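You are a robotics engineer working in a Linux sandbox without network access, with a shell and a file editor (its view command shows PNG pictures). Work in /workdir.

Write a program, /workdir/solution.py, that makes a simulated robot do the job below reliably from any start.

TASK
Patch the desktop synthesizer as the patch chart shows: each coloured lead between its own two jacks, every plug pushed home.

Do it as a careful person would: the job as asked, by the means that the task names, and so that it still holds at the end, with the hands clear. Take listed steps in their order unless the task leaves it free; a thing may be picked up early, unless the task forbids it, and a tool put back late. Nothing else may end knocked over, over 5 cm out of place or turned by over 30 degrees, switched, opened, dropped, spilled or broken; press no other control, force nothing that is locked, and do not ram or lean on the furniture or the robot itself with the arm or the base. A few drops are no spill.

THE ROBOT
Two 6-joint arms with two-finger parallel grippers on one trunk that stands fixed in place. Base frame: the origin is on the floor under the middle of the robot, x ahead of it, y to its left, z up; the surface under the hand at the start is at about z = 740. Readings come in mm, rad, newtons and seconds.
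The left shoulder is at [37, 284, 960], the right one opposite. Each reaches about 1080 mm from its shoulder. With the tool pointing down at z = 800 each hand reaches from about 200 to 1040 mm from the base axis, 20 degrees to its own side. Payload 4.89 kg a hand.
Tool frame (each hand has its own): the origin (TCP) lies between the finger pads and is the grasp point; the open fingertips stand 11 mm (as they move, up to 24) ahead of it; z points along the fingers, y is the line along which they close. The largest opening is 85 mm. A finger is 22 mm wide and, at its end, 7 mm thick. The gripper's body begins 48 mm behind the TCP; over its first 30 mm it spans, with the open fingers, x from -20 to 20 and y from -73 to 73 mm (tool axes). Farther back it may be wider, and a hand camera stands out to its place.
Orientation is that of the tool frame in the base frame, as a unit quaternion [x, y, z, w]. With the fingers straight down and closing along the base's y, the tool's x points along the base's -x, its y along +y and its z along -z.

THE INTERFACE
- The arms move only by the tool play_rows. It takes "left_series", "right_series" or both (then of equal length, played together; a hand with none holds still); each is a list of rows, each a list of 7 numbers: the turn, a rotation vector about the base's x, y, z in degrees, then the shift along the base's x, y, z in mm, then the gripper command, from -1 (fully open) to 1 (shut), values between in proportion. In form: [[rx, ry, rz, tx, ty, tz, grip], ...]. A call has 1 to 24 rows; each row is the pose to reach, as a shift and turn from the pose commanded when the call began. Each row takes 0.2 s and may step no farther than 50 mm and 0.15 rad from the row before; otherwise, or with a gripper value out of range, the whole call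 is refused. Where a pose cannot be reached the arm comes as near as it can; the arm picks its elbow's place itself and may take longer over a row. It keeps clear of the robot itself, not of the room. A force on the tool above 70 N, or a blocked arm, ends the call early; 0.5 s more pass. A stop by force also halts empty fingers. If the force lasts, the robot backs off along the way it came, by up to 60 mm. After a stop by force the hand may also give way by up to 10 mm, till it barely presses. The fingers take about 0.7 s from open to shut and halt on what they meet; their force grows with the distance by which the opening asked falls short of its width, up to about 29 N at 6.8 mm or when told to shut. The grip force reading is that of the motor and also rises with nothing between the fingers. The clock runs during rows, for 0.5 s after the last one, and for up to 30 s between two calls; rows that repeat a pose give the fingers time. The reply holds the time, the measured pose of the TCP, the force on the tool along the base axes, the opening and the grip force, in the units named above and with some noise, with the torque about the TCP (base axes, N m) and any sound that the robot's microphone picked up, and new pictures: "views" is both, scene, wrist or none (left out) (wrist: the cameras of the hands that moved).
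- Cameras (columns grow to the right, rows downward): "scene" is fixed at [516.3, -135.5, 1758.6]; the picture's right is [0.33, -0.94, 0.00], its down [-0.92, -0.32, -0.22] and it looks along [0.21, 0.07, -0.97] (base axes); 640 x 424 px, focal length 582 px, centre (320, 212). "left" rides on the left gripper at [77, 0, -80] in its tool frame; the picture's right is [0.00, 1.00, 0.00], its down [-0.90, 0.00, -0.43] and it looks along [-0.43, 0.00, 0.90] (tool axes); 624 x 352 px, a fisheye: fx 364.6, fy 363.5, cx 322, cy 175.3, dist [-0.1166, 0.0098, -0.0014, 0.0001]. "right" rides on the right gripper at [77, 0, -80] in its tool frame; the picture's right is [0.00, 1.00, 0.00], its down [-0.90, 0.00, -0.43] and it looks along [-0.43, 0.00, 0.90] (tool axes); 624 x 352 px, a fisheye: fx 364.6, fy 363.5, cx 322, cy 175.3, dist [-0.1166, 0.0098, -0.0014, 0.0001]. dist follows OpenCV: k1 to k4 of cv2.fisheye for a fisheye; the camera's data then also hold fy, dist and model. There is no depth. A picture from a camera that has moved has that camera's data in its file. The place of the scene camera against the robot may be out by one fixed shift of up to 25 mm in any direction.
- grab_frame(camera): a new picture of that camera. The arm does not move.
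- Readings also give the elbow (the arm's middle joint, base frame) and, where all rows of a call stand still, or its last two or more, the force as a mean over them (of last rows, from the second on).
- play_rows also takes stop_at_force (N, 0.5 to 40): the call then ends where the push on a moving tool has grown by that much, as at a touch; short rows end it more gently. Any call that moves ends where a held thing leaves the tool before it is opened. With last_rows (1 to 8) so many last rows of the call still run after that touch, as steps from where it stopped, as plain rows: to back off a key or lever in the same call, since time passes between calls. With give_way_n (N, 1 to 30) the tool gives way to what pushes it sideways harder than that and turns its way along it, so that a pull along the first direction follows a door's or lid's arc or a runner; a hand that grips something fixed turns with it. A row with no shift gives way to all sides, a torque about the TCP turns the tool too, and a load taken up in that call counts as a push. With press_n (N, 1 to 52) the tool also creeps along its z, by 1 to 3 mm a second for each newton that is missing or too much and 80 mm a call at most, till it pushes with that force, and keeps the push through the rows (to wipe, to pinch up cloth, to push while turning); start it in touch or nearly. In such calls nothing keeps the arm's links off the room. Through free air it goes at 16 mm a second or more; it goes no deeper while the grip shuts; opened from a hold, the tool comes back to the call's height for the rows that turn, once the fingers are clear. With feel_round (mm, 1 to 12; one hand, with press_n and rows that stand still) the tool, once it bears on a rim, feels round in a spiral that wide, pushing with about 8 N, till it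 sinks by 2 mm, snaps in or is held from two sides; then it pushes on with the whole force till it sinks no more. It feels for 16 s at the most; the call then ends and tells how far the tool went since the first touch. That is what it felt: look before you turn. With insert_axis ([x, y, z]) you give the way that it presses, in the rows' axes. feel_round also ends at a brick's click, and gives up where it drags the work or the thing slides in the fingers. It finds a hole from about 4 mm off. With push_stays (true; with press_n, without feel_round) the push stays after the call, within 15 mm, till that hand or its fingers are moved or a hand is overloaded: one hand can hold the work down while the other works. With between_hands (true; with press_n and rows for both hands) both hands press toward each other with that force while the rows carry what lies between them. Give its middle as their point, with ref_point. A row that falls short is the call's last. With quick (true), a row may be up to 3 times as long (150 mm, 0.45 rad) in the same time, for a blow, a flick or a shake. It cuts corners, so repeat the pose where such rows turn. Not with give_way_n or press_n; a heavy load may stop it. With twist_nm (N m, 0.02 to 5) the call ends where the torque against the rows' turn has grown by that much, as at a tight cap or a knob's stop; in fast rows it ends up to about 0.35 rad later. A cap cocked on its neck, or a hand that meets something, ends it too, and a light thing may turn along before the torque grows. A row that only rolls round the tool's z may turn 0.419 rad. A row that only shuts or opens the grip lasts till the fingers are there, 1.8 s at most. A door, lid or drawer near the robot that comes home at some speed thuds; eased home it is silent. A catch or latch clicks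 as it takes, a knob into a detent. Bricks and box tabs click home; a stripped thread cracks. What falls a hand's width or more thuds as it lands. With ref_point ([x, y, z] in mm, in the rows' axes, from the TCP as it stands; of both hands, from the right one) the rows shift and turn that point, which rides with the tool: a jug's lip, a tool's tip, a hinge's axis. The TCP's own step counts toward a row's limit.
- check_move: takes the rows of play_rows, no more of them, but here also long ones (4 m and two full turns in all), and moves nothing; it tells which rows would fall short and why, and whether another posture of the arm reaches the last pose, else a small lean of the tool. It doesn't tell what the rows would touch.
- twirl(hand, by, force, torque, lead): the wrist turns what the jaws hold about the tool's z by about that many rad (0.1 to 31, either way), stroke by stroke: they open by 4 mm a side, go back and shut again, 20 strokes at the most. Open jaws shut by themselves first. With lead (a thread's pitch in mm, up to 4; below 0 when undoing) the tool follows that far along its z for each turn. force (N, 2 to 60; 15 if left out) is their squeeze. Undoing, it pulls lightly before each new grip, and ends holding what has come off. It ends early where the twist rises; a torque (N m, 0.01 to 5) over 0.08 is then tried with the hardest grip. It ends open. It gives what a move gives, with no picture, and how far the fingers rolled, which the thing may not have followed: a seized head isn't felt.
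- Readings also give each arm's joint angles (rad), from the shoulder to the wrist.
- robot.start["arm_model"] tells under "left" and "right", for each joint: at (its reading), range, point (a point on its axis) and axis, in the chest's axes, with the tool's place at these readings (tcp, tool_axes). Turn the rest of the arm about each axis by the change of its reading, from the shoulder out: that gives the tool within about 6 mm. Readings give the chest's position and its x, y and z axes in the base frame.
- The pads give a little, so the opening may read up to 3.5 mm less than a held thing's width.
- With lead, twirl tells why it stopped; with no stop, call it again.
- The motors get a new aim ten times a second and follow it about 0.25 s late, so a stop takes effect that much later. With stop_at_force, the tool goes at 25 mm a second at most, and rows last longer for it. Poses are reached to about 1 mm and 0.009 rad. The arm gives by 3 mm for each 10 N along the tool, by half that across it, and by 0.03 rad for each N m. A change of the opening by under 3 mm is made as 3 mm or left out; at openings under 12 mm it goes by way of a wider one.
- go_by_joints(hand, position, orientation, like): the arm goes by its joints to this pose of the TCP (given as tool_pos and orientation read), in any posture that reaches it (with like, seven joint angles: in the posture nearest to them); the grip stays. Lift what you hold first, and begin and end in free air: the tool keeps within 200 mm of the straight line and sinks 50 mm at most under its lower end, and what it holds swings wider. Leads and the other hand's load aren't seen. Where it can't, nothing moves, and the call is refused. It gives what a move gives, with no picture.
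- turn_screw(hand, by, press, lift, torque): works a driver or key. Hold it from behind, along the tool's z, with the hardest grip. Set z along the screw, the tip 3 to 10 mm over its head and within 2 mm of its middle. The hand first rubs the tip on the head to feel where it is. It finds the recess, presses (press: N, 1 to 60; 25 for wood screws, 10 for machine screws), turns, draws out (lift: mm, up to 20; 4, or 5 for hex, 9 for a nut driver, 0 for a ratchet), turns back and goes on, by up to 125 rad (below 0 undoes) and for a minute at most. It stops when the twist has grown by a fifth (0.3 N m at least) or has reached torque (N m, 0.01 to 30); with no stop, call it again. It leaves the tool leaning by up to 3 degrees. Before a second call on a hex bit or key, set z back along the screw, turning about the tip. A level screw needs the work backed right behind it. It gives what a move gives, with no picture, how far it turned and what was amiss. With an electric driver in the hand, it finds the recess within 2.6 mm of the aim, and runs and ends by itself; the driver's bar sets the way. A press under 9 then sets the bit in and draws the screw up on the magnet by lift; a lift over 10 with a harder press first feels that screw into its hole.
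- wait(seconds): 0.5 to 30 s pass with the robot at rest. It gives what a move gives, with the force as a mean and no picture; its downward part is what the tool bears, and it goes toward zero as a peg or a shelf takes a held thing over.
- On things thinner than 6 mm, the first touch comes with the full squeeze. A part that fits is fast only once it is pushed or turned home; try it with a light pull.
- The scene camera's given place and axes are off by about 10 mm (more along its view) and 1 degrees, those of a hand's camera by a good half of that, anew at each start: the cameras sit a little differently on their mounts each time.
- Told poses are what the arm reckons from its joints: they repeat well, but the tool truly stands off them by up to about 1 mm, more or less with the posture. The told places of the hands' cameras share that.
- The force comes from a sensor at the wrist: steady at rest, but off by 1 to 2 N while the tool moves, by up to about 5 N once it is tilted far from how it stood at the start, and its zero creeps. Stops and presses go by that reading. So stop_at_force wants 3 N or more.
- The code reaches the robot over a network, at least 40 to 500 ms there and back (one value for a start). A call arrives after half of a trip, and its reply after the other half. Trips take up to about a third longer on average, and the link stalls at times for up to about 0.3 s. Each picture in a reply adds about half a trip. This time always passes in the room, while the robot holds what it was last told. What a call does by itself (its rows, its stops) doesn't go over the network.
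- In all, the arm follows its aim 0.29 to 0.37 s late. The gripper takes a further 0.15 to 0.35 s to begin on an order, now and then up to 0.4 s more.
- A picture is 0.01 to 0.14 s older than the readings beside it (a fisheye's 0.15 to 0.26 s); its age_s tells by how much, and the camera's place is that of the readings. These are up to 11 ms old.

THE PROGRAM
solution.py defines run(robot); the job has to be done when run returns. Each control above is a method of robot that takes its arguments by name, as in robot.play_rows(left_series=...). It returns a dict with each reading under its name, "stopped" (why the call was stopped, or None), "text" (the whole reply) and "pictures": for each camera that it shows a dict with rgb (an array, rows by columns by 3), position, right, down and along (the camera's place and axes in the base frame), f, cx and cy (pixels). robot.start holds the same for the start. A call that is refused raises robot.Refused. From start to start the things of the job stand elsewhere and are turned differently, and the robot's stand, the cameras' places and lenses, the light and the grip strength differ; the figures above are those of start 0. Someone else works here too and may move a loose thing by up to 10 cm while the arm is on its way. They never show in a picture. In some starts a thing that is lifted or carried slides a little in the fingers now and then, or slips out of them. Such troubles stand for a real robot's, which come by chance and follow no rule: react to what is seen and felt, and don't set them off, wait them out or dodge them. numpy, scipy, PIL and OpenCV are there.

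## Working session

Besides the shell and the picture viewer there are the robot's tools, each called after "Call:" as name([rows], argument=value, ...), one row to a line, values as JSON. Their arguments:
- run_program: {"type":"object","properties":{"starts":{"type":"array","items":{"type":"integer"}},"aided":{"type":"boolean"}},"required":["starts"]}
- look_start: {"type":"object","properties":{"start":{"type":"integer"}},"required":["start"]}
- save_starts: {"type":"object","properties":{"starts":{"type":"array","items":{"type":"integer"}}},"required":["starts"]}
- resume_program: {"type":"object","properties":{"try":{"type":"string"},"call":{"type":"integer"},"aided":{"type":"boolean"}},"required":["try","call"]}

Start 0 reads:
clock: 0.0
left_tool_pos: [521.7, 206.2, 1082.0]
left_orientation: [0.0, 1.0, 0.0, 0.0]
left_contact_force: [0.0, 0.0, 0.0]
left_ft_torque: [0.0, 0.0, 0.0]
left_opening: 85.1
left_grip_force: 0.1
left_joint angles: [0.168, 0.009, 0.0, 1.717, 1.728, 1.571, 0.168]
left_elbow: [62.1, 413.1, 1384.9]
right_tool_pos: [645.5, -302.7, 1103.2]
right_orientation: [0.0, 1.0, 0.0, 0.001]
right_contact_force: [0.0, 0.0, 0.0]
right_ft_torque: [0.0, 0.0, 0.0]
right_opening: 85.1
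right_grip_force: 0.1
right_joint angles: [-0.03, 0.215, 0.0, 1.433, 1.649, 1.571, -0.03]
right_elbow: [151.0, -416.1, 1375.0]
chest position: [-0.0, -0.1, 960.0]
chest axes: [[1.0, 0.0004, 0.0], [-0.0004, 1.0, 0.0], [0.0, 0.0, 1.0]]
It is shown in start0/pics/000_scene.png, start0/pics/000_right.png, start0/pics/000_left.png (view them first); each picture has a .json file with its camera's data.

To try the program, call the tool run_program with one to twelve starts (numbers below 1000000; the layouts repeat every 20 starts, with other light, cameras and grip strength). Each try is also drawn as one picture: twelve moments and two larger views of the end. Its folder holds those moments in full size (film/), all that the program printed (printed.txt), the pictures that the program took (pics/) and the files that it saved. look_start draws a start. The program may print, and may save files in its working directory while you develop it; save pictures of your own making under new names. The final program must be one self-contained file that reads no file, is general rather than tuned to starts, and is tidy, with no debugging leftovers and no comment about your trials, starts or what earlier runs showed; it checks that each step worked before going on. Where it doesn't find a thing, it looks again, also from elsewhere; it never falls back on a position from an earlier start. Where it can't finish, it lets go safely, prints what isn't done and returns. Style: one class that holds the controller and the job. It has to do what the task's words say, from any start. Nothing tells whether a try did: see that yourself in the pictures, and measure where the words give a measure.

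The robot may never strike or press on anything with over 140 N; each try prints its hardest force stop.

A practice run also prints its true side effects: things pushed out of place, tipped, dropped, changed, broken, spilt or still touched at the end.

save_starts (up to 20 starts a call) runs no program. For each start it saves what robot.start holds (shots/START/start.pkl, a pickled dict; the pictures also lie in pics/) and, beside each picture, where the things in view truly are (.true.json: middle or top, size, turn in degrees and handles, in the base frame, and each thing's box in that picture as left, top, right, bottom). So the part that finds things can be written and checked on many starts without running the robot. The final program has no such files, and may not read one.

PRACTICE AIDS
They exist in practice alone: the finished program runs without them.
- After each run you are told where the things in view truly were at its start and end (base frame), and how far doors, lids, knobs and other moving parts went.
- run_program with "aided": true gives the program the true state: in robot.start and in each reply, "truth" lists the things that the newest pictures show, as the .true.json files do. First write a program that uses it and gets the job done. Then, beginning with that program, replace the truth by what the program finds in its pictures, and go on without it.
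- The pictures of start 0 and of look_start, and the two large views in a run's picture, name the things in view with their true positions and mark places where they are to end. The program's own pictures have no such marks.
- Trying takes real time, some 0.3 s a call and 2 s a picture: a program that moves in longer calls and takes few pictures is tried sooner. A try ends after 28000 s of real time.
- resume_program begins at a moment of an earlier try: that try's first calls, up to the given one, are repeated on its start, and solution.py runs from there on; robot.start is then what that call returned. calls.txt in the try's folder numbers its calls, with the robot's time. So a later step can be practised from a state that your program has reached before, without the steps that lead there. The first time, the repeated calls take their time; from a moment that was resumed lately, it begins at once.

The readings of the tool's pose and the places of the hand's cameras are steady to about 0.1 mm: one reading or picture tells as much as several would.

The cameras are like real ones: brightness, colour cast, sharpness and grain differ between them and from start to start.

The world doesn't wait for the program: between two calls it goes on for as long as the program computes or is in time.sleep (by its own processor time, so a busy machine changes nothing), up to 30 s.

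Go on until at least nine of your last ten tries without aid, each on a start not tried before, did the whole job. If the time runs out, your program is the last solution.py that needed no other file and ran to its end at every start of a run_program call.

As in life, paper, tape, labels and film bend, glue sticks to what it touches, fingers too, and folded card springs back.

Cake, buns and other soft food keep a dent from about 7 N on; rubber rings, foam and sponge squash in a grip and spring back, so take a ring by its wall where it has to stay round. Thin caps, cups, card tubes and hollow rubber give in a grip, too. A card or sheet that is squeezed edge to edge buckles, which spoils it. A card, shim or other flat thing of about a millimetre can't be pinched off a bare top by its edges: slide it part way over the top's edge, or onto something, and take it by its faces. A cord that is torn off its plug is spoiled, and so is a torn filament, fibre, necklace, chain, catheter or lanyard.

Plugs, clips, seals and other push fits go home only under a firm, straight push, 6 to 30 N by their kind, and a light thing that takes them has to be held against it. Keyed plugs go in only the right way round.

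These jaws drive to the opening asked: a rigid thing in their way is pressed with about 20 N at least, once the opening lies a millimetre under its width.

```bash
cd /workdir; ls -laR . | head -50; cat start0/pics/*.json; nproc; free -g; python3 -c "import cv2, numpy, scipy; print(cv2.__version__, numpy.__version__, scipy.__version__)"; pip list 2>/dev/null
```

```text
.:
total 16
drwxr-xr-x  4 agent agent 4096 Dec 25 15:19 .
drwxr-xr-x 22 root  root  4096 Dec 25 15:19 ..
drwxr-xr-x  2 agent agent 4096 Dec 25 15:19 pics
drwxr-xr-x  3 agent agent 4096 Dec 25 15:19 start0

./pics:
total 8
drwxr-xr-x 2 agent agent 4096 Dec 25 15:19 .
drwxr-xr-x 4 agent agent 4096 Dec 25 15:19 ..

./start0:
total 12
drwxr-xr-x 3 agent agent 4096 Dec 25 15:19 .
drwxr-xr-x 4 agent agent 4096 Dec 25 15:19 ..
drwxr-xr-x 2 agent agent 4096 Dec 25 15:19 pics

./start0/pics:
total 1172
drwxr-xr-x 2 agent agent   4096 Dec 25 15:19 .
drwxr-xr-x 3 agent agent   4096 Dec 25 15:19 ..
-rw-r--r-- 1 agent agent    269 Jan  1  1970 000_left.json
-rw-r--r-- 1 agent agent 360963 Jan  1  1970 000_left.png
-rw-r--r-- 1 agent agent    271 Jan  1  1970 000_right.json
-rw-r--r-- 1 agent agent 360628 Jan  1  1970 000_right.png
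-rw-r--r-- 1 agent agent    194 Jan  1  1970 000_scene.json
-rw-r--r-- 1 agent agent 447201 Jan  1  1970 000_scene.png
{"position": [444.5, 205.7, 1162.8], "right": [-0.0018, 1.0, 0.0003], "down": [0.9026, 0.0015, 0.4305], "along": [0.4305, 0.001, -0.9026], "f": 364.6, "cx": 322.0, "cy": 175.3, "fy": 363.5, "dist": [-0.1166, 0.0098, -0.0014, 0.0001], "model": "fisheye", "age_s": 0.252}{"position": [568.4, -303.0, 1182.5], "right": [-0.0019, 1.0, 0.0008], "down": [0.9023, 0.0013, 0.4311], "along": [0.4311, 0.0016, -0.9023], "f": 364.6, "cx": 322.0, "cy": 175.3, "fy": 363.5, "dist": [-0.1166, 0.0098, -0.0014, 0.0001], "model": "fisheye", "age_s": 0.174}{"position": [516.3, -135.5, 1758.6], "right": [0.3283, -0.9446, 0.0], "down": [-0.9209, -0.32, -0.2225], "along": [0.2102, 0.073, -0.9749], "f": 582.5, "cx": 320.0, "cy": 212.0, "age_s": 0.107}2
               total        used        free      shared  buff/cache   available
Mem:               3           0           3           0           0           3
Swap:              0           0           0
4.12.0 2.3.5 1.16.1
```

View /workdir/start0/pics/000_scene.png

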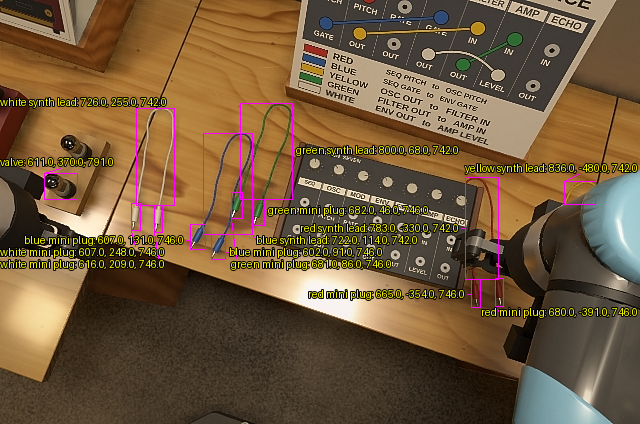

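View /workdir/start0/pics/000_right.png

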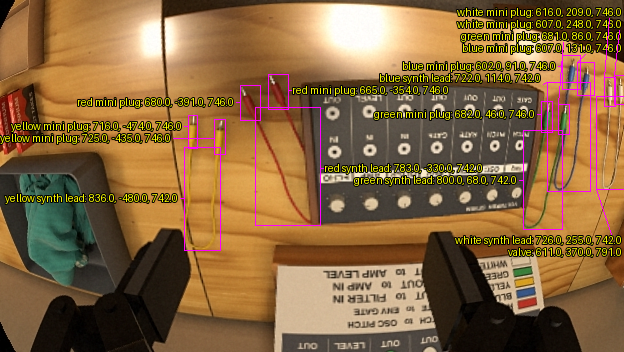

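View /workdir/start0/pics/000_left.png

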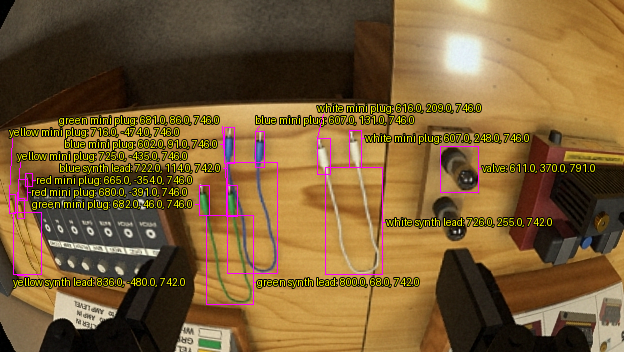

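Call:
save_starts(starts=[0,1,2,3,4,5,6,7,8,9,10,11,12,13,14,15,16,17,18,19])

```text
shots/0: start.pkl, pics/000_scene.true.json, pics/000_right.true.json, pics/000_left.true.json
shots/1: start.pkl, pics/000_scene.true.json, pics/000_right.true.json, pics/000_left.true.json
shots/2: start.pkl, pics/000_scene.true.json, pics/000_right.true.json, pics/000_left.true.json
shots/3: start.pkl, pics/000_scene.true.json, pics/000_right.true.json, pics/000_left.true.json
shots/4: start.pkl, pics/000_scene.true.json, pics/000_right.true.json, pics/000_left.true.json
shots/5: start.pkl, pics/000_scene.true.json, pics/000_right.true.json, pics/000_left.true.json
shots/6: start.pkl, pics/000_scene.true.json, pics/000_right.true.json, pics/000_left.true.json
shots/7: start.pkl, pics/000_scene.true.json, pics/000_right.true.json, pics/000_left.true.json
shots/8: start.pkl, pics/000_scene.true.json, pics/000_right.true.json, pics/000_left.true.json
shots/9: start.pkl, pics/000_scene.true.json, pics/000_right.true.json, pics/000_left.true.json
shots/10: start.pkl, pics/000_scene.true.json, pics/000_right.true.json, pics/000_left.true.json
shots/11: start.pkl, pics/000_scene.true.json, pics/000_right.true.json, pics/000_left.true.json
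shots/12: start.pkl, pics/000_scene.true.json, pics/000_right.true.json, pics/000_left.true.json
shots/13: start.pkl, pics/000_scene.true.json, pics/000_right.true.json, pics/000_left.true.json
shots/14: start.pkl, pics/000_scene.true.json, pics/000_right.true.json, pics/000_left.true.json
shots/15: start.pkl, pics/000_scene.true.json, pics/000_right.true.json, pics/000_left.true.json
shots/16: start.pkl, pics/000_scene.true.json, pics/000_right.true.json, pics/000_left.true.json
shots/17: start.pkl, pics/000_scene.true.json, pics/000_right.true.json, pics/000_left.true.json
shots/18: start.pkl, pics/000_scene.true.json, pics/000_right.true.json, pics/000_left.true.json
shots/19: start.pkl, pics/000_scene.true.json, pics/000_right.true.json, pics/000_left.true.json
```

Call:
look_start(start=1)

```text
clock: 0.0
left_tool_pos: [556.6, 266.5, 1065.2]
left_orientation: [-0.001, 1.0, 0.0, 0.0]
left_contact_force: [0.0, 0.0, 0.0]
left_ft_torque: [0.0, 0.0, 0.0]
left_opening: 85.1
left_grip_force: 0.1
left_joint angles: [0.038, 0.042, 0.0, 1.726, 1.77, 1.571, 0.04]
left_elbow: [78.0, 412.0, 1385.0]
right_tool_pos: [677.5, -296.5, 1058.3]
right_orientation: [-0.001, 1.0, -0.001, 0.0]
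right_contact_force: [0.0, 0.0, 0.0]
right_ft_torque: [0.0, 0.0, 0.0]
right_opening: 85.1
right_grip_force: 0.0
right_joint angles: [-0.017, 0.307, 0.0, 1.431, 1.738, 1.573, -0.017]
right_elbow: [188.9, -415.0, 1365.0]
chest position: [0.1, -0.1, 959.9]
chest axes: [[1.0, 0.0004, 0.0], [-0.0004, 1.0, 0.0], [0.0, 0.0, 1.0]]
pictures: runs/002_start1/pics/000_scene.png, runs/002_start1/pics/000_right.png, runs/002_start1/pics/000_left.png
```

```bash
cd /workdir; ls -R shots/0; for f in shots/0/pics/*.true.json; do echo $f; cat $f; echo; done; python3 -c "
import pickle
d=pickle.load(open('shots/0/start.pkl','rb'))
for k,v in d.items():
    if k=='pictures':
        for c,p in v.items(): print(c,{a:(b if a!='rgb' else b.shape) for a,b in p.items()})
    else: print(k,':',v)
"
```

```text
shots/0:
pics
start.pkl

shots/0/pics:
000_left.json
000_left.png
000_left.true.json
000_right.json
000_right.png
000_right.true.json
000_scene.json
000_scene.png
000_scene.true.json
shots/0/pics/000_left.true.json
{"time_s": 0.0, "things": [{"name": "red synth lead", "centre": [783.0, -330.0, 742.0], "corners": [[687.0, -346.0, 746.0], [701.0, -383.0, 746.0], [861.0, -315.0, 742.0], [851.0, -288.0, 742.0]], "top_z": 746.0}, {"name": "red mini plug", "centre": [665.0, -354.0, 746.0], "size": [12.0, 12.0, 48.0], "yaw": 111.0, "tilt": 90, "foot_top_z": [740.0, 752.0], "box": [25, 173, 32, 186]}, {"name": "red mini plug", "centre": [680.0, -391.0, 746.0], "size": [12.0, 12.0, 48.0], "yaw": 111.0, "tilt": 90, "foot_top_z": [740.0, 752.0], "box": [18, 179, 27, 200]}, {"name": "blue synth lead", "centre": [722.0, 114.0, 742.0], "corners": [[630.0, 128.0, 746.0], [625.0, 88.0, 746.0], [807.0, 108.0, 742.0], [803.0, 133.0, 742.0]], "top_z": 746.0, "box": [227, 162, 277, 273]}, {"name": "blue mini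 plug", "centre": [607.0, 131.0, 746.0], "size": [12.0, 12.0, 48.0], "yaw": 82.0, "tilt": 90, "foot_top_z": [740.0, 752.0], "box": [255, 131, 264, 167]}, {"name": "blue mini plug", "centre": [602.0, 91.0, 746.0], "size": [12.0, 12.0, 48.0], "yaw": 82.0, "tilt": 90, "foot_top_z": [740.0, 752.0], "box": [224, 127, 234, 163]}, {"name": "yellow synth lead", "centre": [836.0, -480.0, 742.0], "corners": [[739.0, -479.0, 746.0], [910.0, -513.0, 742.0], [915.0, -484.0, 742.0], [747.0, -440.0, 746.0]], "top_z": 746.0, "box": [13, 212, 41, 274]}, {"name": "yellow mini plug", "centre": [725.0, -435.0, 746.0], "size": [12.0, 12.0, 48.0], "yaw": 77.0, "tilt": 90, "foot_top_z": [740.0, 752.0], "box": [17, 198, 24, 218]}, {"name": "yellow mini plug", "centre": [716.0, -474.0, 746.0], "size": [12.0, 12.0, 48.0], "yaw": 77.0, "tilt": 90, "foot_top_z": [740.0, 752.0], "box": [9, 194, 15, 213]}, {"name": "green synth lead", "centre": [800.0, 68.0, 742.0], "corners": [[704.0, 86.0, 746.0], [705.0, 46.0, 746.0], [879.0, 54.0, 742.0], [880.0, 86.0, 742.0]], "top_z": 746.0, "box": [206, 215, 253, 304]}, {"name": "green mini plug", "centre": [681.0, 86.0, 746.0], "size": [12.0, 12.0, 48.0], "yaw": 91.0, "tilt": 90, "foot_top_z": [740.0, 752.0], "box": [226, 185, 237, 216]}, {"name": "green mini plug", "centre": [682.0, 46.0, 746.0], "size": [12.0, 12.0, 48.0], "yaw": 91.0, "tilt": 90, "foot_top_z": [740.0, 752.0], "box": [199, 185, 209, 215]}, {"name": "white synth lead", "centre": [726.0, 255.0, 742.0], "corners": [[629.0, 253.0, 746.0], [638.0, 214.0, 746.0], [807.0, 258.0, 742.0], [801.0, 290.0, 742.0]], "top_z": 746.0, "box": [325, 167, 382, 274]}, {"name": "white mini plug", "centre": [607.0, 248.0, 746.0], "size": [12.0, 12.0, 48.0], "yaw": 103.0, "tilt": 90, "foot_top_z": [740.0, 752.0],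 "box": [349, 130, 361, 167]}, {"name": "white mini plug", "centre": [616.0, 209.0, 746.0], "size": [12.0, 12.0, 48.0], "yaw": 103.0, "tilt": 90, "foot_top_z": [740.0, 752.0], "box": [317, 138, 330, 174]}, {"name": "valve", "centre": [611.0, 370.0, 791.0], "size": [32.0, 32.0, 82.0], "yaw": -90.0, "tilt": 0, "foot_top_z": [750.0, 832.0], "box": [440, 146, 478, 192]}]}
shots/0/pics/000_right.true.json
{"time_s": 0.0, "things": [{"name": "red synth lead", "centre": [783.0, -330.0, 742.0], "corners": [[687.0, -346.0, 746.0], [701.0, -383.0, 746.0], [861.0, -315.0, 742.0], [851.0, -288.0, 742.0]], "top_z": 746.0, "box": [255, 107, 320, 225]}, {"name": "red mini plug", "centre": [665.0, -354.0, 746.0], "size": [12.0, 12.0, 48.0], "yaw": 111.0, "tilt": 90, "foot_top_z": [740.0, 752.0], "box": [268, 74, 288, 109]}, {"name": "red mini plug", "centre": [680.0, -391.0, 746.0], "size": [12.0, 12.0, 48.0], "yaw": 111.0, "tilt": 90, "foot_top_z": [740.0, 752.0], "box": [240, 85, 260, 120]}, {"name": "blue synth lead", "centre": [722.0, 114.0, 742.0], "corners": [[630.0, 128.0, 746.0], [625.0, 88.0, 746.0], [807.0, 108.0, 742.0], [803.0, 133.0, 742.0]], "top_z": 746.0, "box": [547, 82, 590, 191]}, {"name": "blue mini plug", "centre": [607.0, 131.0, 746.0], "size": [12.0, 12.0, 48.0], "yaw": 82.0, "tilt": 90, "foot_top_z": [740.0, 752.0], "box": [577, 62, 594, 95]}, {"name": "blue mini plug", "centre": [602.0, 91.0, 746.0], "size": [12.0, 12.0, 48.0], "yaw": 82.0, "tilt": 90, "foot_top_z": [740.0, 752.0], "box": [562, 55, 580, 89]}, {"name": "yellow synth lead", "centre": [836.0, -480.0, 742.0], "corners": [[739.0, -479.0, 746.0], [910.0, -513.0, 742.0], [915.0, -484.0, 742.0], [747.0, -440.0, 746.0]], "top_z": 746.0, "box": [184, 147, 220, 250]}, {"name": "yellow mini plug", "centre":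 [725.0, -435.0, 746.0], "size": [12.0, 12.0, 48.0], "yaw": 77.0, "tilt": 90, "foot_top_z": [740.0, 752.0], "box": [214, 119, 225, 154]}, {"name": "yellow mini plug", "centre": [716.0, -474.0, 746.0], "size": [12.0, 12.0, 48.0], "yaw": 77.0, "tilt": 90, "foot_top_z": [740.0, 752.0], "box": [188, 115, 197, 148]}, {"name": "green synth lead", "centre": [800.0, 68.0, 742.0], "corners": [[704.0, 86.0, 746.0], [705.0, 46.0, 746.0], [879.0, 54.0, 742.0], [880.0, 86.0, 742.0]], "top_z": 746.0, "box": [523, 130, 562, 229]}, {"name": "green mini plug", "centre": [681.0, 86.0, 746.0], "size": [12.0, 12.0, 48.0], "yaw": 91.0, "tilt": 90, "foot_top_z": [740.0, 752.0], "box": [558, 104, 569, 134]}, {"name": "green mini plug", "centre": [682.0, 46.0, 746.0], "size": [12.0, 12.0, 48.0], "yaw": 91.0, "tilt": 90, "foot_top_z": [740.0, 752.0], "box": [541, 101, 552, 132]}, {"name": "white synth lead", "centre": [726.0, 255.0, 742.0], "corners": [[629.0, 253.0, 746.0], [638.0, 214.0, 746.0], [807.0, 258.0, 742.0], [801.0, 290.0, 742.0]], "top_z": 746.0, "box": [596, 96, 626, 189]}, {"name": "white mini plug", "centre": [607.0, 248.0, 746.0], "size": [12.0, 12.0, 48.0], "yaw": 103.0, "tilt": 90, "foot_top_z": [740.0, 752.0], "box": [614, 75, 625, 104]}, {"name": "white mini plug", "centre": [616.0, 209.0, 746.0], "size": [12.0, 12.0, 48.0], "yaw": 103.0, "tilt": 90, "foot_top_z": [740.0, 752.0], "box": [604, 77, 615, 106]}, {"name": "valve", "centre": [611.0, 370.0, 791.0], "size": [32.0, 32.0, 82.0], "yaw": -90.0, "tilt": 0, "foot_top_z": [750.0, 832.0], "box": [645, 95, 670, 123]}]}
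shots/0/pics/000_scene.true.json
{"time_s": 0.0, "things": [{"name": "red synth lead", "centre": [783.0, -330.0, 742.0], "corners": [[687.0, -346.0, 746.0], [701.0, -383.0, 746.0], [861.0, -315.0, 742.0], [851.0, -288.0, 742.0]], "top_z": 746.0, "box": [465, 177, 498, 279]}, {"name": "red mini plug", "centre": [665.0, -354.0, 746.0], "size": [12.0, 12.0, 48.0], "yaw": 111.0, "tilt": 90, "foot_top_z": [740.0, 752.0], "box": [471, 279, 480, 307]}, {"name": "red mini plug", "centre": [680.0, -391.0, 746.0], "size": [12.0, 12.0, 48.0], "yaw": 111.0, "tilt": 90, "foot_top_z": [740.0, 752.0], "box": [495, 278, 503, 306]}, {"name": "blue synth lead", "centre": [722.0, 114.0, 742.0], "corners": [[630.0, 128.0, 746.0], [625.0, 88.0, 746.0], [807.0, 108.0, 742.0], [803.0, 133.0, 742.0]], "top_z": 746.0, "box": [203, 133, 252, 234]}, {"name": "blue mini plug", "centre": [607.0, 131.0, 746.0], "size": [12.0, 12.0, 48.0], "yaw": 82.0, "tilt": 90, "foot_top_z": [740.0, 752.0], "box": [190, 224, 205, 249]}, {"name": "blue mini plug", "centre": [602.0, 91.0, 746.0], "size": [12.0, 12.0, 48.0], "yaw": 82.0, "tilt": 90, "foot_top_z": [740.0, 752.0], "box": [211, 234, 225, 259]}, {"name": "yellow synth lead", "centre": [836.0, -480.0, 742.0], "corners": [[739.0, -479.0, 746.0], [910.0, -513.0, 742.0], [915.0, -484.0, 742.0], [747.0, -440.0, 746.0]], "top_z": 746.0, "box": [564, 181, 595, 204]}, {"name": "yellow mini plug", "centre": [725.0, -435.0, 746.0], "size": [12.0, 12.0, 48.0], "yaw": 77.0, "tilt": 90, "foot_top_z": [740.0, 752.0]}, {"name": "yellow mini plug", "centre": [716.0, -474.0, 746.0], "size": [12.0, 12.0, 48.0], "yaw": 77.0, "tilt": 90, "foot_top_z": [740.0, 752.0]}, {"name": "green synth lead", "centre": [800.0, 68.0, 742.0], "corners": [[704.0, 86.0, 746.0], [705.0, 46.0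, 746.0], [879.0, 54.0, 742.0], [880.0, 86.0, 742.0]], "top_z": 746.0, "box": [240, 103, 292, 199]}, {"name": "green mini plug", "centre": [681.0, 86.0, 746.0], "size": [12.0, 12.0, 48.0], "yaw": 91.0, "tilt": 90, "foot_top_z": [740.0, 752.0], "box": [231, 192, 242, 218]}, {"name": "green mini plug", "centre": [682.0, 46.0, 746.0], "size": [12.0, 12.0, 48.0], "yaw": 91.0, "tilt": 90, "foot_top_z": [740.0, 752.0], "box": [253, 199, 264, 225]}, {"name": "white synth lead", "centre": [726.0, 255.0, 742.0], "corners": [[629.0, 253.0, 746.0], [638.0, 214.0, 746.0], [807.0, 258.0, 742.0], [801.0, 290.0, 742.0]], "top_z": 746.0, "box": [136, 108, 174, 205]}, {"name": "white mini plug", "centre": [607.0, 248.0, 746.0], "size": [12.0, 12.0, 48.0], "yaw": 103.0, "tilt": 90, "foot_top_z": [740.0, 752.0], "box": [131, 203, 140, 230]}, {"name": "white mini plug", "centre": [616.0, 209.0, 746.0], "size": [12.0, 12.0, 48.0], "yaw": 103.0, "tilt": 90, "foot_top_z": [740.0, 752.0], "box": [154, 205, 162, 232]}, {"name": "valve", "centre": [611.0, 370.0, 791.0], "size": [32.0, 32.0, 82.0], "yaw": -90.0, "tilt": 0, "foot_top_z": [750.0, 832.0], "box": [44, 173, 77, 199]}]}
stopped : None
text : clock: 0.0
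left_tool_pos: [521.7, 206.2, 1082.0]
left_orientation: [0.0, 1.0, 0.0, 0.0]
left_contact_force: [0.0, 0.0, 0.0]
left_ft_torque: [0.0, 0.0, 0.0]
left_opening: 85.1
left_grip_force: 0.1
left_joint angles: [0.168, 0.009, 0.0, 1.717, 1.728, 1.571, 0.168]
left_elbow: [62.1, 413.1, 1384.9]
right_tool_pos: [645.5, -302.7, 1103.2]
right_orientation: [0.0, 1.0, 0.0, 0.001]
right_contact_force: [0.0, 0.0, 0.0]
right_ft_torque: [0.0, 0.0, 0.0]
right_opening: 85.1
right_grip_force: 0.1
right_joint angles: [-0.03, 0.215, 0.0, 1.433, 1.649, 1.571, -0.03]
right_elbow: [151.0, -416.1, 1375.0]
chest position: [-0.0, -0.1, 960.0]
chest axes: [[1.0, 0.0004, 0.0], [-0.0004, 1.0, 0.0], [0.0, 0.0, 1.0]]
clock : 0.0
left_tool_pos : [521.7, 206.2, 1082.0]
left_orientation : [0.0, 1.0, 0.0, 0.0]
left_contact_force : [0.0, 0.0, 0.0]
left_ft_torque : [0.0, 0.0, 0.0]
left_opening : 85.1
left_grip_force : 0.1
left_joint angles : [0.168, 0.009, 0.0, 1.717, 1.728, 1.571, 0.168]
left_elbow : [62.1, 413.1, 1384.9]
right_tool_pos : [645.5, -302.7, 1103.2]
right_orientation : [0.0, 1.0, 0.0, 0.001]
right_contact_force : [0.0, 0.0, 0.0]
right_ft_torque : [0.0, 0.0, 0.0]
right_opening : 85.1
right_grip_force : 0.1
right_joint angles : [-0.03, 0.215, 0.0, 1.433, 1.649, 1.571, -0.03]
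right_elbow : [151.0, -416.1, 1375.0]
chest position : [-0.0, -0.1, 960.0]
chest axes : [[1.0, 0.0004, 0.0], [-0.0004, 1.0, 0.0], [0.0, 0.0, 1.0]]
scene {'position': array([ 516.3, -135.5, 1758.6]), 'right': array([ 0.3283, -0.9446,  0.    ]), 'down': array([-0.9209, -0.32  , -0.2225]), 'along': array([ 0.2102,  0.073 , -0.9749]), 'f': 582.5, 'cx': 320.0, 'cy': 212.0, 'age_s': 0.107, 'rgb': (424, 640, 3)}
right {'position': array([ 568.4, -303. , 1182.5]), 'right': array([-1.9e-03,  1.0e+00,  8.0e-04]), 'down': array([0.9023, 0.0013, 0.4311]), 'along': array([ 0.4311,  0.0016, -0.9023]), 'f': 364.6, 'cx': 322.0, 'cy': 175.3, 'fy': 363.5, 'dist': array([-1.166e-01,  9.800e-03, -1.400e-03,  1.000e-04]), 'model': 'fisheye', 'age_s': 0.174, 'rgb': (352, 624, 3)}
left {'position': array([ 444.5,  205.7, 1162.8]), 'right': array([-1.8e-03,  1.0e+00,  3.0e-04]), 'down': array([0.9026, 0.0015, 0.4305]), 'along': array([ 0.4305,  0.001 , -0.9026]), 'f': 364.6, 'cx': 322.0, 'cy': 175.3, 'fy': 363.5, 'dist': array([-1.166e-01,  9.800e-03, -1.400e-03,  1.000e-04]), 'model': 'fisheye', 'age_s': 0.252, 'rgb': (352, 624, 3)}
arm_model : {'left': {'at': [0.16773, 0.00873, 0.0, 1.71828, 1.72735, 1.57045, 0.16808], 'range': [[-2.96706, 2.96706], [-1.65806, 1.95477], [0.0, 0.0], [0.03491, 2.86234], [-1.15192, 4.76475], [-2.96706, 2.96706], [-3.05433, 3.05433]], 'point': [[60.0, 420.0, 0.0], [37.0, 283.9, 0.0], [37.0, 283.9, 0.0], [62.5, 412.5, 425.0], [444.3, 347.8, 364.0], [423.1, 222.6, 364.0], [521.7, 205.9, 264.1]], 'axis': [[0.0, 0.0, -1.0], [0.167, 0.986, 0.0], [0.0, 0.0, 0.0], [0.167, 0.986, 0.0], [-0.167, -0.986, 0.0], [0.986, -0.167, 0.0005], [-0.0004, 0.0004, 1.0]], 'slides': [False, False, False, False, False, False, False], 'tcp': [521.7, 205.8, 122.0], 'tool_axes': [[-1.0, -0.0003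, -0.0004], [-0.0003, 1.0, -0.0004], [0.0004, -0.0004, -1.0]]}, 'right': {'at': [-0.02915, 0.21502, 0.0, 1.43292, 1.64916, 1.57045, -0.0295], 'range': [[-2.96706, 2.96706], [-1.65806, 1.95477], [0.0, 0.0], [0.03491, 2.86234], [-1.15192, 4.76475], [-2.96706, 2.96706], [-3.05433, 3.05433]], 'point': [[60.0, -420.0, 0.0], [64.0, -282.1, 0.0], [64.0, -282.1, 0.0], [150.8, -415.6, 415.2], [541.5, -427.0, 385.0], [545.2, -300.1, 385.0], [645.3, -303.0, 285.2]], 'axis': [[0.0, 0.0, 1.0], [0.0291, 0.9996, 0.0], [0.0, 0.0, 0.0], [0.0291, 0.9996, 0.0], [-0.0291, -0.9996, 0.0], [-0.9996, 0.0291, -0.0013], [0.0013, 0.0004, -1.0]], 'slides': [False, False, False, False, False, False, False], 'tcp': [645.5, -302.9, 143.1], 'tool_axes': [[-1.0, -0.0003, -0.0013], [-0.0003, 1.0, 0.0004], [0.0013, 0.0004, -1.0]]}}
```

```bash
cd /workdir; mkdir -p tmp; cat > mont.py <<'E'
import cv2,numpy as np,pickle,sys
def load(s): return pickle.load(open(f'shots/{s}/start.pkl','rb'))
for g in range(0,20,4):
    ims=[load(s)['pictures']['scene']['rgb'][:,:,::-1].copy() for s in range(g,g+4)]
    for i,im in enumerate(ims): cv2.putText(im,str(g+i),(5,20),0,0.7,(0,255,255),2)
    m=np.vstack([np.hstack(ims[:2]),np.hstack(ims[2:])])
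    cv2.imwrite(f'tmp/scene{g}.png',m)
E
python3 mont.py
```

```text
(no output)
```

View /workdir/tmp/scene0.png

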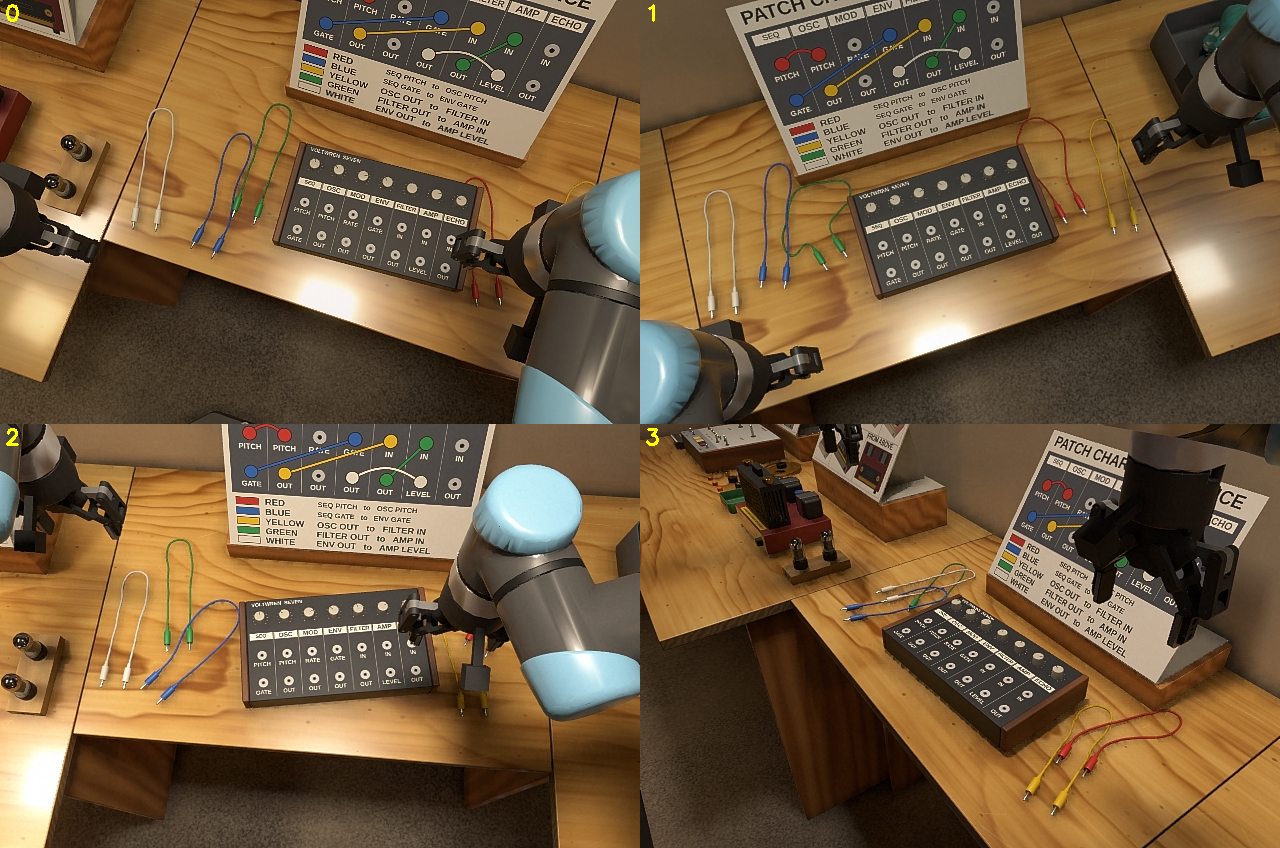

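View /workdir/tmp/scene4.png

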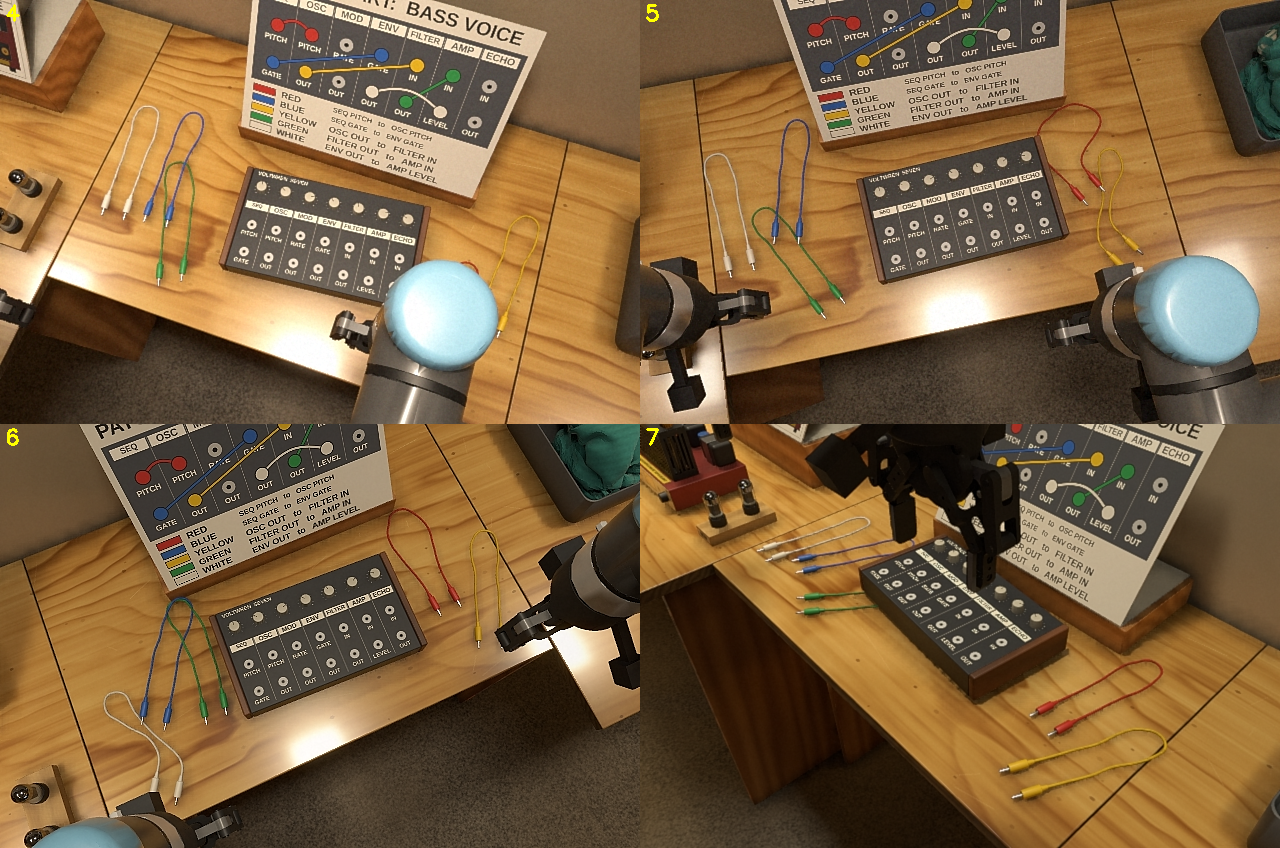

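View /workdir/tmp/scene8.png

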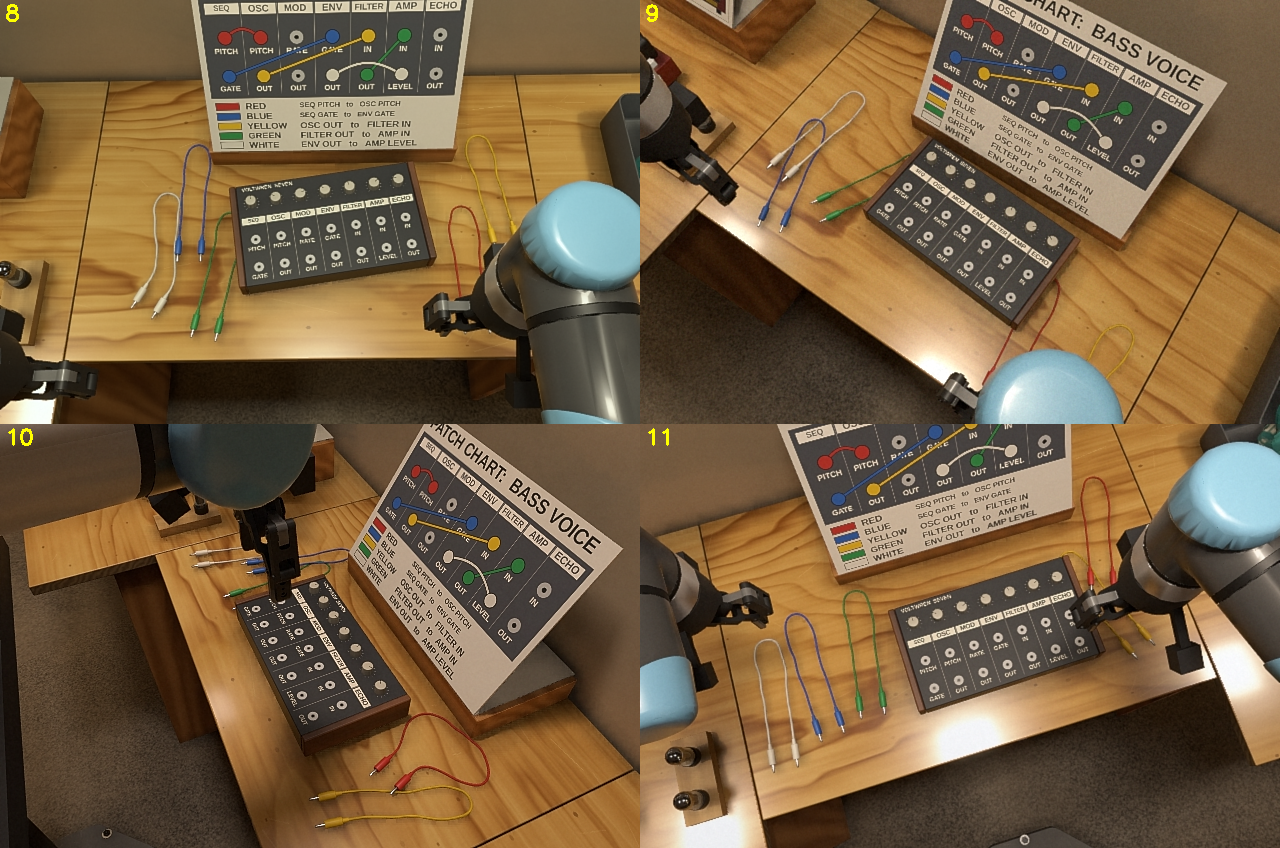

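View /workdir/tmp/scene12.png

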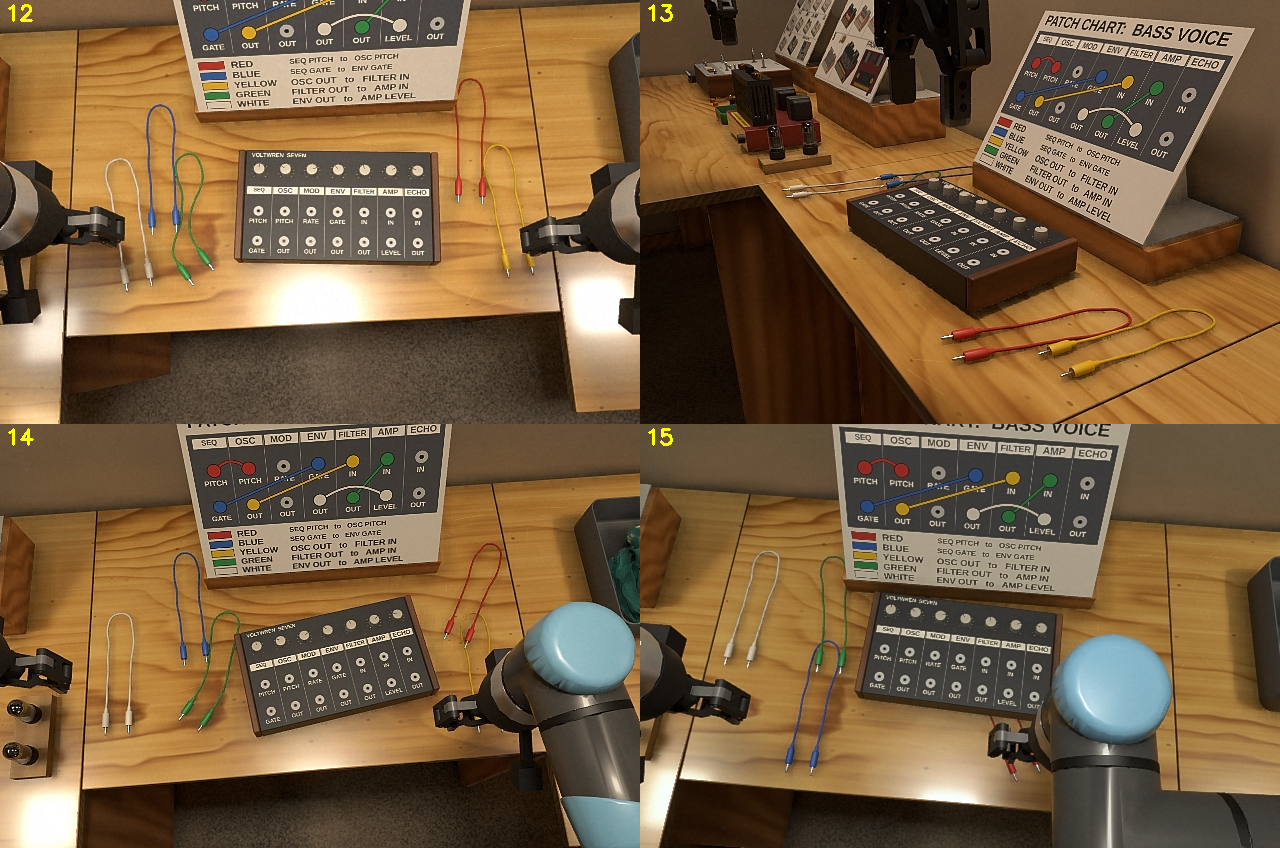

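View /workdir/tmp/scene16.png

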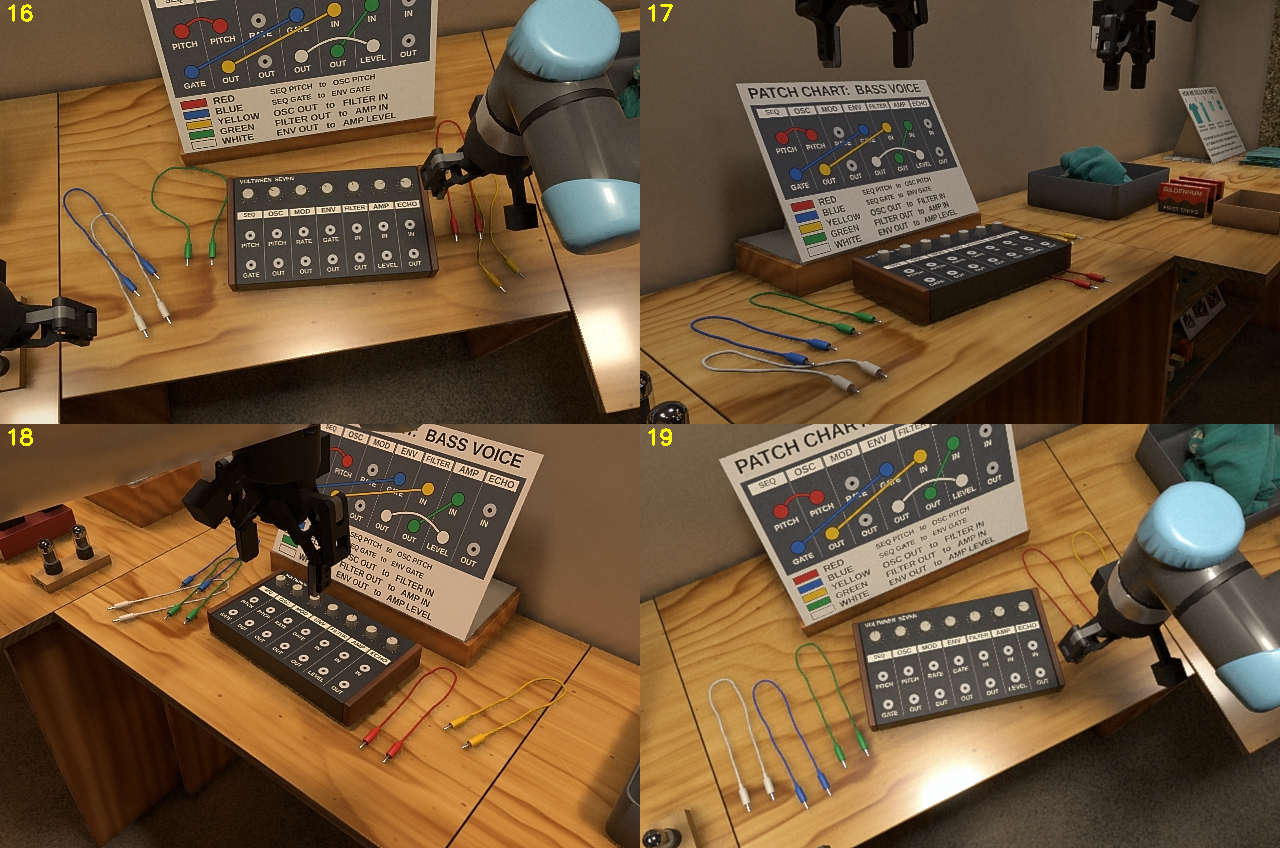

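```bash
cd /workdir; cat > stats.py <<'E'
import json,pickle,numpy as np
for s in range(20):
    T={}
    for c in ['scene','left','right']:
        for t in json.load(open(f'shots/{s}/pics/000_{c}.true.json'))['things']:
            T[(t['name'],tuple(t['centre']))]=t
    d=pickle.load(open(f'shots/{s}/start.pkl','rb'))
    o=[]
    for col in ['white','blue','green','red','yellow']:
        o.append(col[0]+':'+' '.join('(%d,%d,%d|%d)'%(*t['centre'],t['yaw']) for (n,_),t in T.items() if n==col+' mini plug'))
    print(s,' '.join(o))
    print('     ',d['left_tool_pos'],d['right_tool_pos'],d['chest position'],sorted(set(n for n,_ in T if 'plug' not in n and 'lead' not in n)), round(d['pictures']['left']['f']),round(d['pictures']['right']['f']),d['pictures']['left']['rgb'].shape)
E
python3 stats.py
```

```text
0 w:(607,248,746|103) (616,209,746|103) b:(607,131,746|82) (602,91,746|82) g:(681,86,746|91) (682,46,746|91) r:(665,-354,746|111) (680,-391,746|111) y:(725,-435,746|77) (716,-474,746|77)
      [521.7, 206.2, 1082.0] [645.5, -302.7, 1103.2] [-0.0, -0.1, 960.0] ['valve'] 365 365 (352, 624, 3)
1 w:(741,412,746|82) (735,372,746|82) b:(764,319,746|71) (751,282,746|71) g:(761,219,746|106) (772,180,746|106) r:(710,-209,746|97) (715,-249,746|97) y:(665,-290,746|79) (658,-330,746|79)
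      [556.6, 266.5, 1065.2] [677.5, -296.5, 1058.3] [0.1, -0.1, 959.9] ['valve'] 365 365 (352, 624, 3)
2 w:(556,455,746|90) (555,415,746|90) b:(553,372,746|53) (529,340,746|53) g:(629,357,746|99) (635,317,746|99) r:(678,-178,746|64) (661,-214,746|64) y:(553,-161,746|96) (557,-201,746|96)
      [677.0, 409.1, 1032.2] [553.3, -90.5, 1038.4] [0.0, -0.0, 960.0] ['valve'] 365 365 (352, 624, 3)
3 w:(680,247,746|86) (672,207,746|81) b:(590,226,746|76) (580,188,746|75) g:(698,162,746|124) (718,127,746|116) r:(676,-300,746|109) (689,-338,746|109) y:(599,-319,746|111) (613,-357,746|111)
      [628.3, 258.5, 1043.0] [656.4, -376.6, 1039.5] [0.1, 0.0, 959.8] ['valve'] 365 365 (352, 624, 3)
4 w:(753,247,746|97) (758,207,746|97) b:(766,171,746|95) (769,131,746|99) g:(668,105,746|110) (688,70,746|104) r:(658,-364,746|82) (652,-403,746|82) y:(775,-429,746|83) (770,-469,746|83)
      [532.9, 173.1, 1049.4] [630.2, -284.0, 1035.1] [-0.2, 0.2, 960.0] ['valve'] 365 365 (352, 624, 3)
5 w:(784,261,746|96) (788,222,746|96) b:(827,175,746|77) (818,134,746|79) g:(681,122,746|118) (700,87,746|118) r:(783,-356,746|117) (801,-391,746|117) y:(657,-391,746|123) (679,-424,746|123)
      [661.1, 174.6, 1031.1] [562.3, -268.4, 1044.7] [0.0, -0.0, 960.1] ['valve'] 365 365 (352, 624, 3)
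6 w:(617,305,746|58) (596,272,746|58) b:(741,279,746|62) (715,247,746|58) g:(698,187,746|80) (699,151,746|80) r:(707,-254,746|91) (707,-294,746|91) y:(626,-297,746|64) (608,-333,746|64)
      [512.8, 224.7, 1032.2] [562.1, -246.0, 1078.1] [0.1, -0.0, 959.8] ['valve'] 365 365 (352, 624, 3)
7 w:(652,307,746|84) (647,267,746|84) b:(681,230,746|70) (668,192,746|70) g:(629,122,746|58) (607,88,746|58) r:(732,-314,746|80) (725,-354,746|80) y:(635,-355,746|67) (619,-391,746|67)
      [565.5, 184.5, 1046.4] [542.8, -327.0, 1099.1] [-0.0, -0.1, 960.1] ['valve'] 365 365 (352, 624, 3)
8 w:(706,227,746|63) (688,191,746|63) b:(789,169,746|90) (789,129,746|90) g:(659,130,746|80) (652,91,746|80) r:(661,-308,746|91) (661,-348,746|91) y:(803,-373,746|97) (808,-413,746|97)
      [520.1, 209.1, 1074.5] [586.7, -261.8, 1041.9] [-0.2, -0.0, 960.1] ['valve'] 365 365 (352, 624, 3)
9 w:(704,380,746|83) (700,340,746|84) b:(610,327,746|109) (623,289,746|109) g:(693,263,746|63) (675,227,746|63) r:(596,-152,746|96) (601,-191,746|96) y:(596,-256,746|85) (592,-296,746|85)
      [560.6, 261.2, 1061.3] [523.8, -199.8, 1090.0] [0.0, -0.2, 960.1] ['valve'] 365 365 (352, 624, 3)
10 w:(541,344,746|81) (535,305,746|81) b:(630,270,746|76) (633,238,746|81) g:(569,194,746|92) (574,155,746|97) r:(653,-255,746|110) (666,-293,746|110) y:(558,-265,746|79) (550,-305,746|79)
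      [715.9, 311.7, 1004.7] [538.9, -154.2, 1094.0] [0.0, 0.1, 960.0] ['valve'] 365 365 (352, 624, 3)
11 w:(542,400,746|86) (539,360,746|86) b:(568,316,746|94) (571,277,746|94) g:(585,239,746|83) (580,199,746|83) r:(680,-211,746|74) (669,-250,746|74) y:(544,-230,746|110) (557,-268,746|110)
      [676.0, 336.9, 1034.5] [544.4, -131.7, 1078.8] [0.1, -0.1, 960.0] ['valve'] 365 365 (352, 624, 3)
12 w:(641,292,746|101) (648,253,746|101) b:(732,249,746|93) (735,210,746|93) g:(642,194,746|124) (665,161,746|124) r:(761,-264,746|84) (757,-304,746|84) y:(633,-329,746|94) (635,-369,746|94)
      [649.2, 251.8, 1053.8] [612.3, -302.4, 1074.4] [-0.1, 0.0, 960.0] ['valve'] 365 365 (352, 624, 3)
13 w:(653,264,746|84) (649,225,746|84) b:(826,240,746|86) (819,194,746|92) g:(736,139,746|116) (762,107,746|116) r:(685,-303,746|79) (678,-342,746|79) y:(762,-378,746|86) (760,-417,746|87)
      [564.3, 233.8, 1029.5] [617.9, -367.2, 1028.0] [-0.1, -0.2, 959.9] ['valve'] 365 365 (352, 624, 3)
14 w:(613,350,746|90) (613,310,746|90) b:(727,214,746|96) (731,175,746|96) g:(624,209,746|55) (601,177,746|55) r:(737,-273,746|61) (718,-308,746|61) y:(564,-297,746|88) (563,-337,746|88)
      [586.1, 331.0, 1082.7] [513.1, -226.9, 1034.6] [0.2, 0.0, 960.0] ['valve'] 365 365 (352, 624, 3)
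15 w:(719,254,746|87) (717,214,746|87) b:(549,115,746|87) (547,75,746|87) g:(719,97,746|90) (719,57,746|90) r:(564,-242,746|115) (580,-278,746|115) y:(572,-365,746|97) (577,-404,746|97)
      [545.0, 131.4, 1070.5] [534.6, -265.0, 1030.5] [-0.1, -0.1, 960.0] ['desktop synthesizer'] 365 365 (352, 624, 3)
16 w:(642,211,746|112) (657,174,746|112) b:(706,224,746|124) (729,191,746|124) g:(747,129,746|82) (742,89,746|82) r:(715,-310,746|85) (711,-350,746|85) y:(616,-352,746|118) (635,-388,746|118)
      [563.4, 213.1, 1101.3] [687.8, -274.8, 1004.4] [-0.1, 0.0, 960.0] ['desktop synthesizer'] 365 365 (352, 624, 3)
17 w:(599,329,746|91) (599,289,746|91) b:(683,331,746|103) (692,292,746|103) g:(704,244,746|98) (710,205,746|99) r:(547,-102,746|87) (545,-142,746|87) y:(695,-280,746|95) (698,-320,746|95)
      [601.9, 275.6, 1089.6] [534.2, -169.0, 1057.4] [-0.0, -0.1, 959.9] ['desktop synthesizer'] 365 365 (352, 624, 3)
18 w:(687,250,746|69) (671,213,746|67) b:(817,215,746|101) (826,176,746|102) g:(738,163,746|103) (750,126,746|107) r:(729,-288,746|91) (730,-328,746|91) y:(835,-371,746|71) (822,-408,746|71)
      [559.3, 261.7, 1096.3] [607.8, -246.2, 1088.4] [0.0, 0.1, 960.1] ['valve'] 365 365 (352, 624, 3)
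19 w:(743,305,746|89) (742,265,746|89) b:(707,224,746|95) (710,184,746|95) g:(740,145,746|91) (741,105,746|91) r:(734,-315,746|97) (739,-355,746|97) y:(726,-389,746|89) (725,-429,746|89)
      [534.5, 167.7, 1005.3] [669.4, -242.6, 1006.3] [0.2, 0.1, 960.0] ['desktop synthesizer'] 365 365 (352, 624, 3)
```

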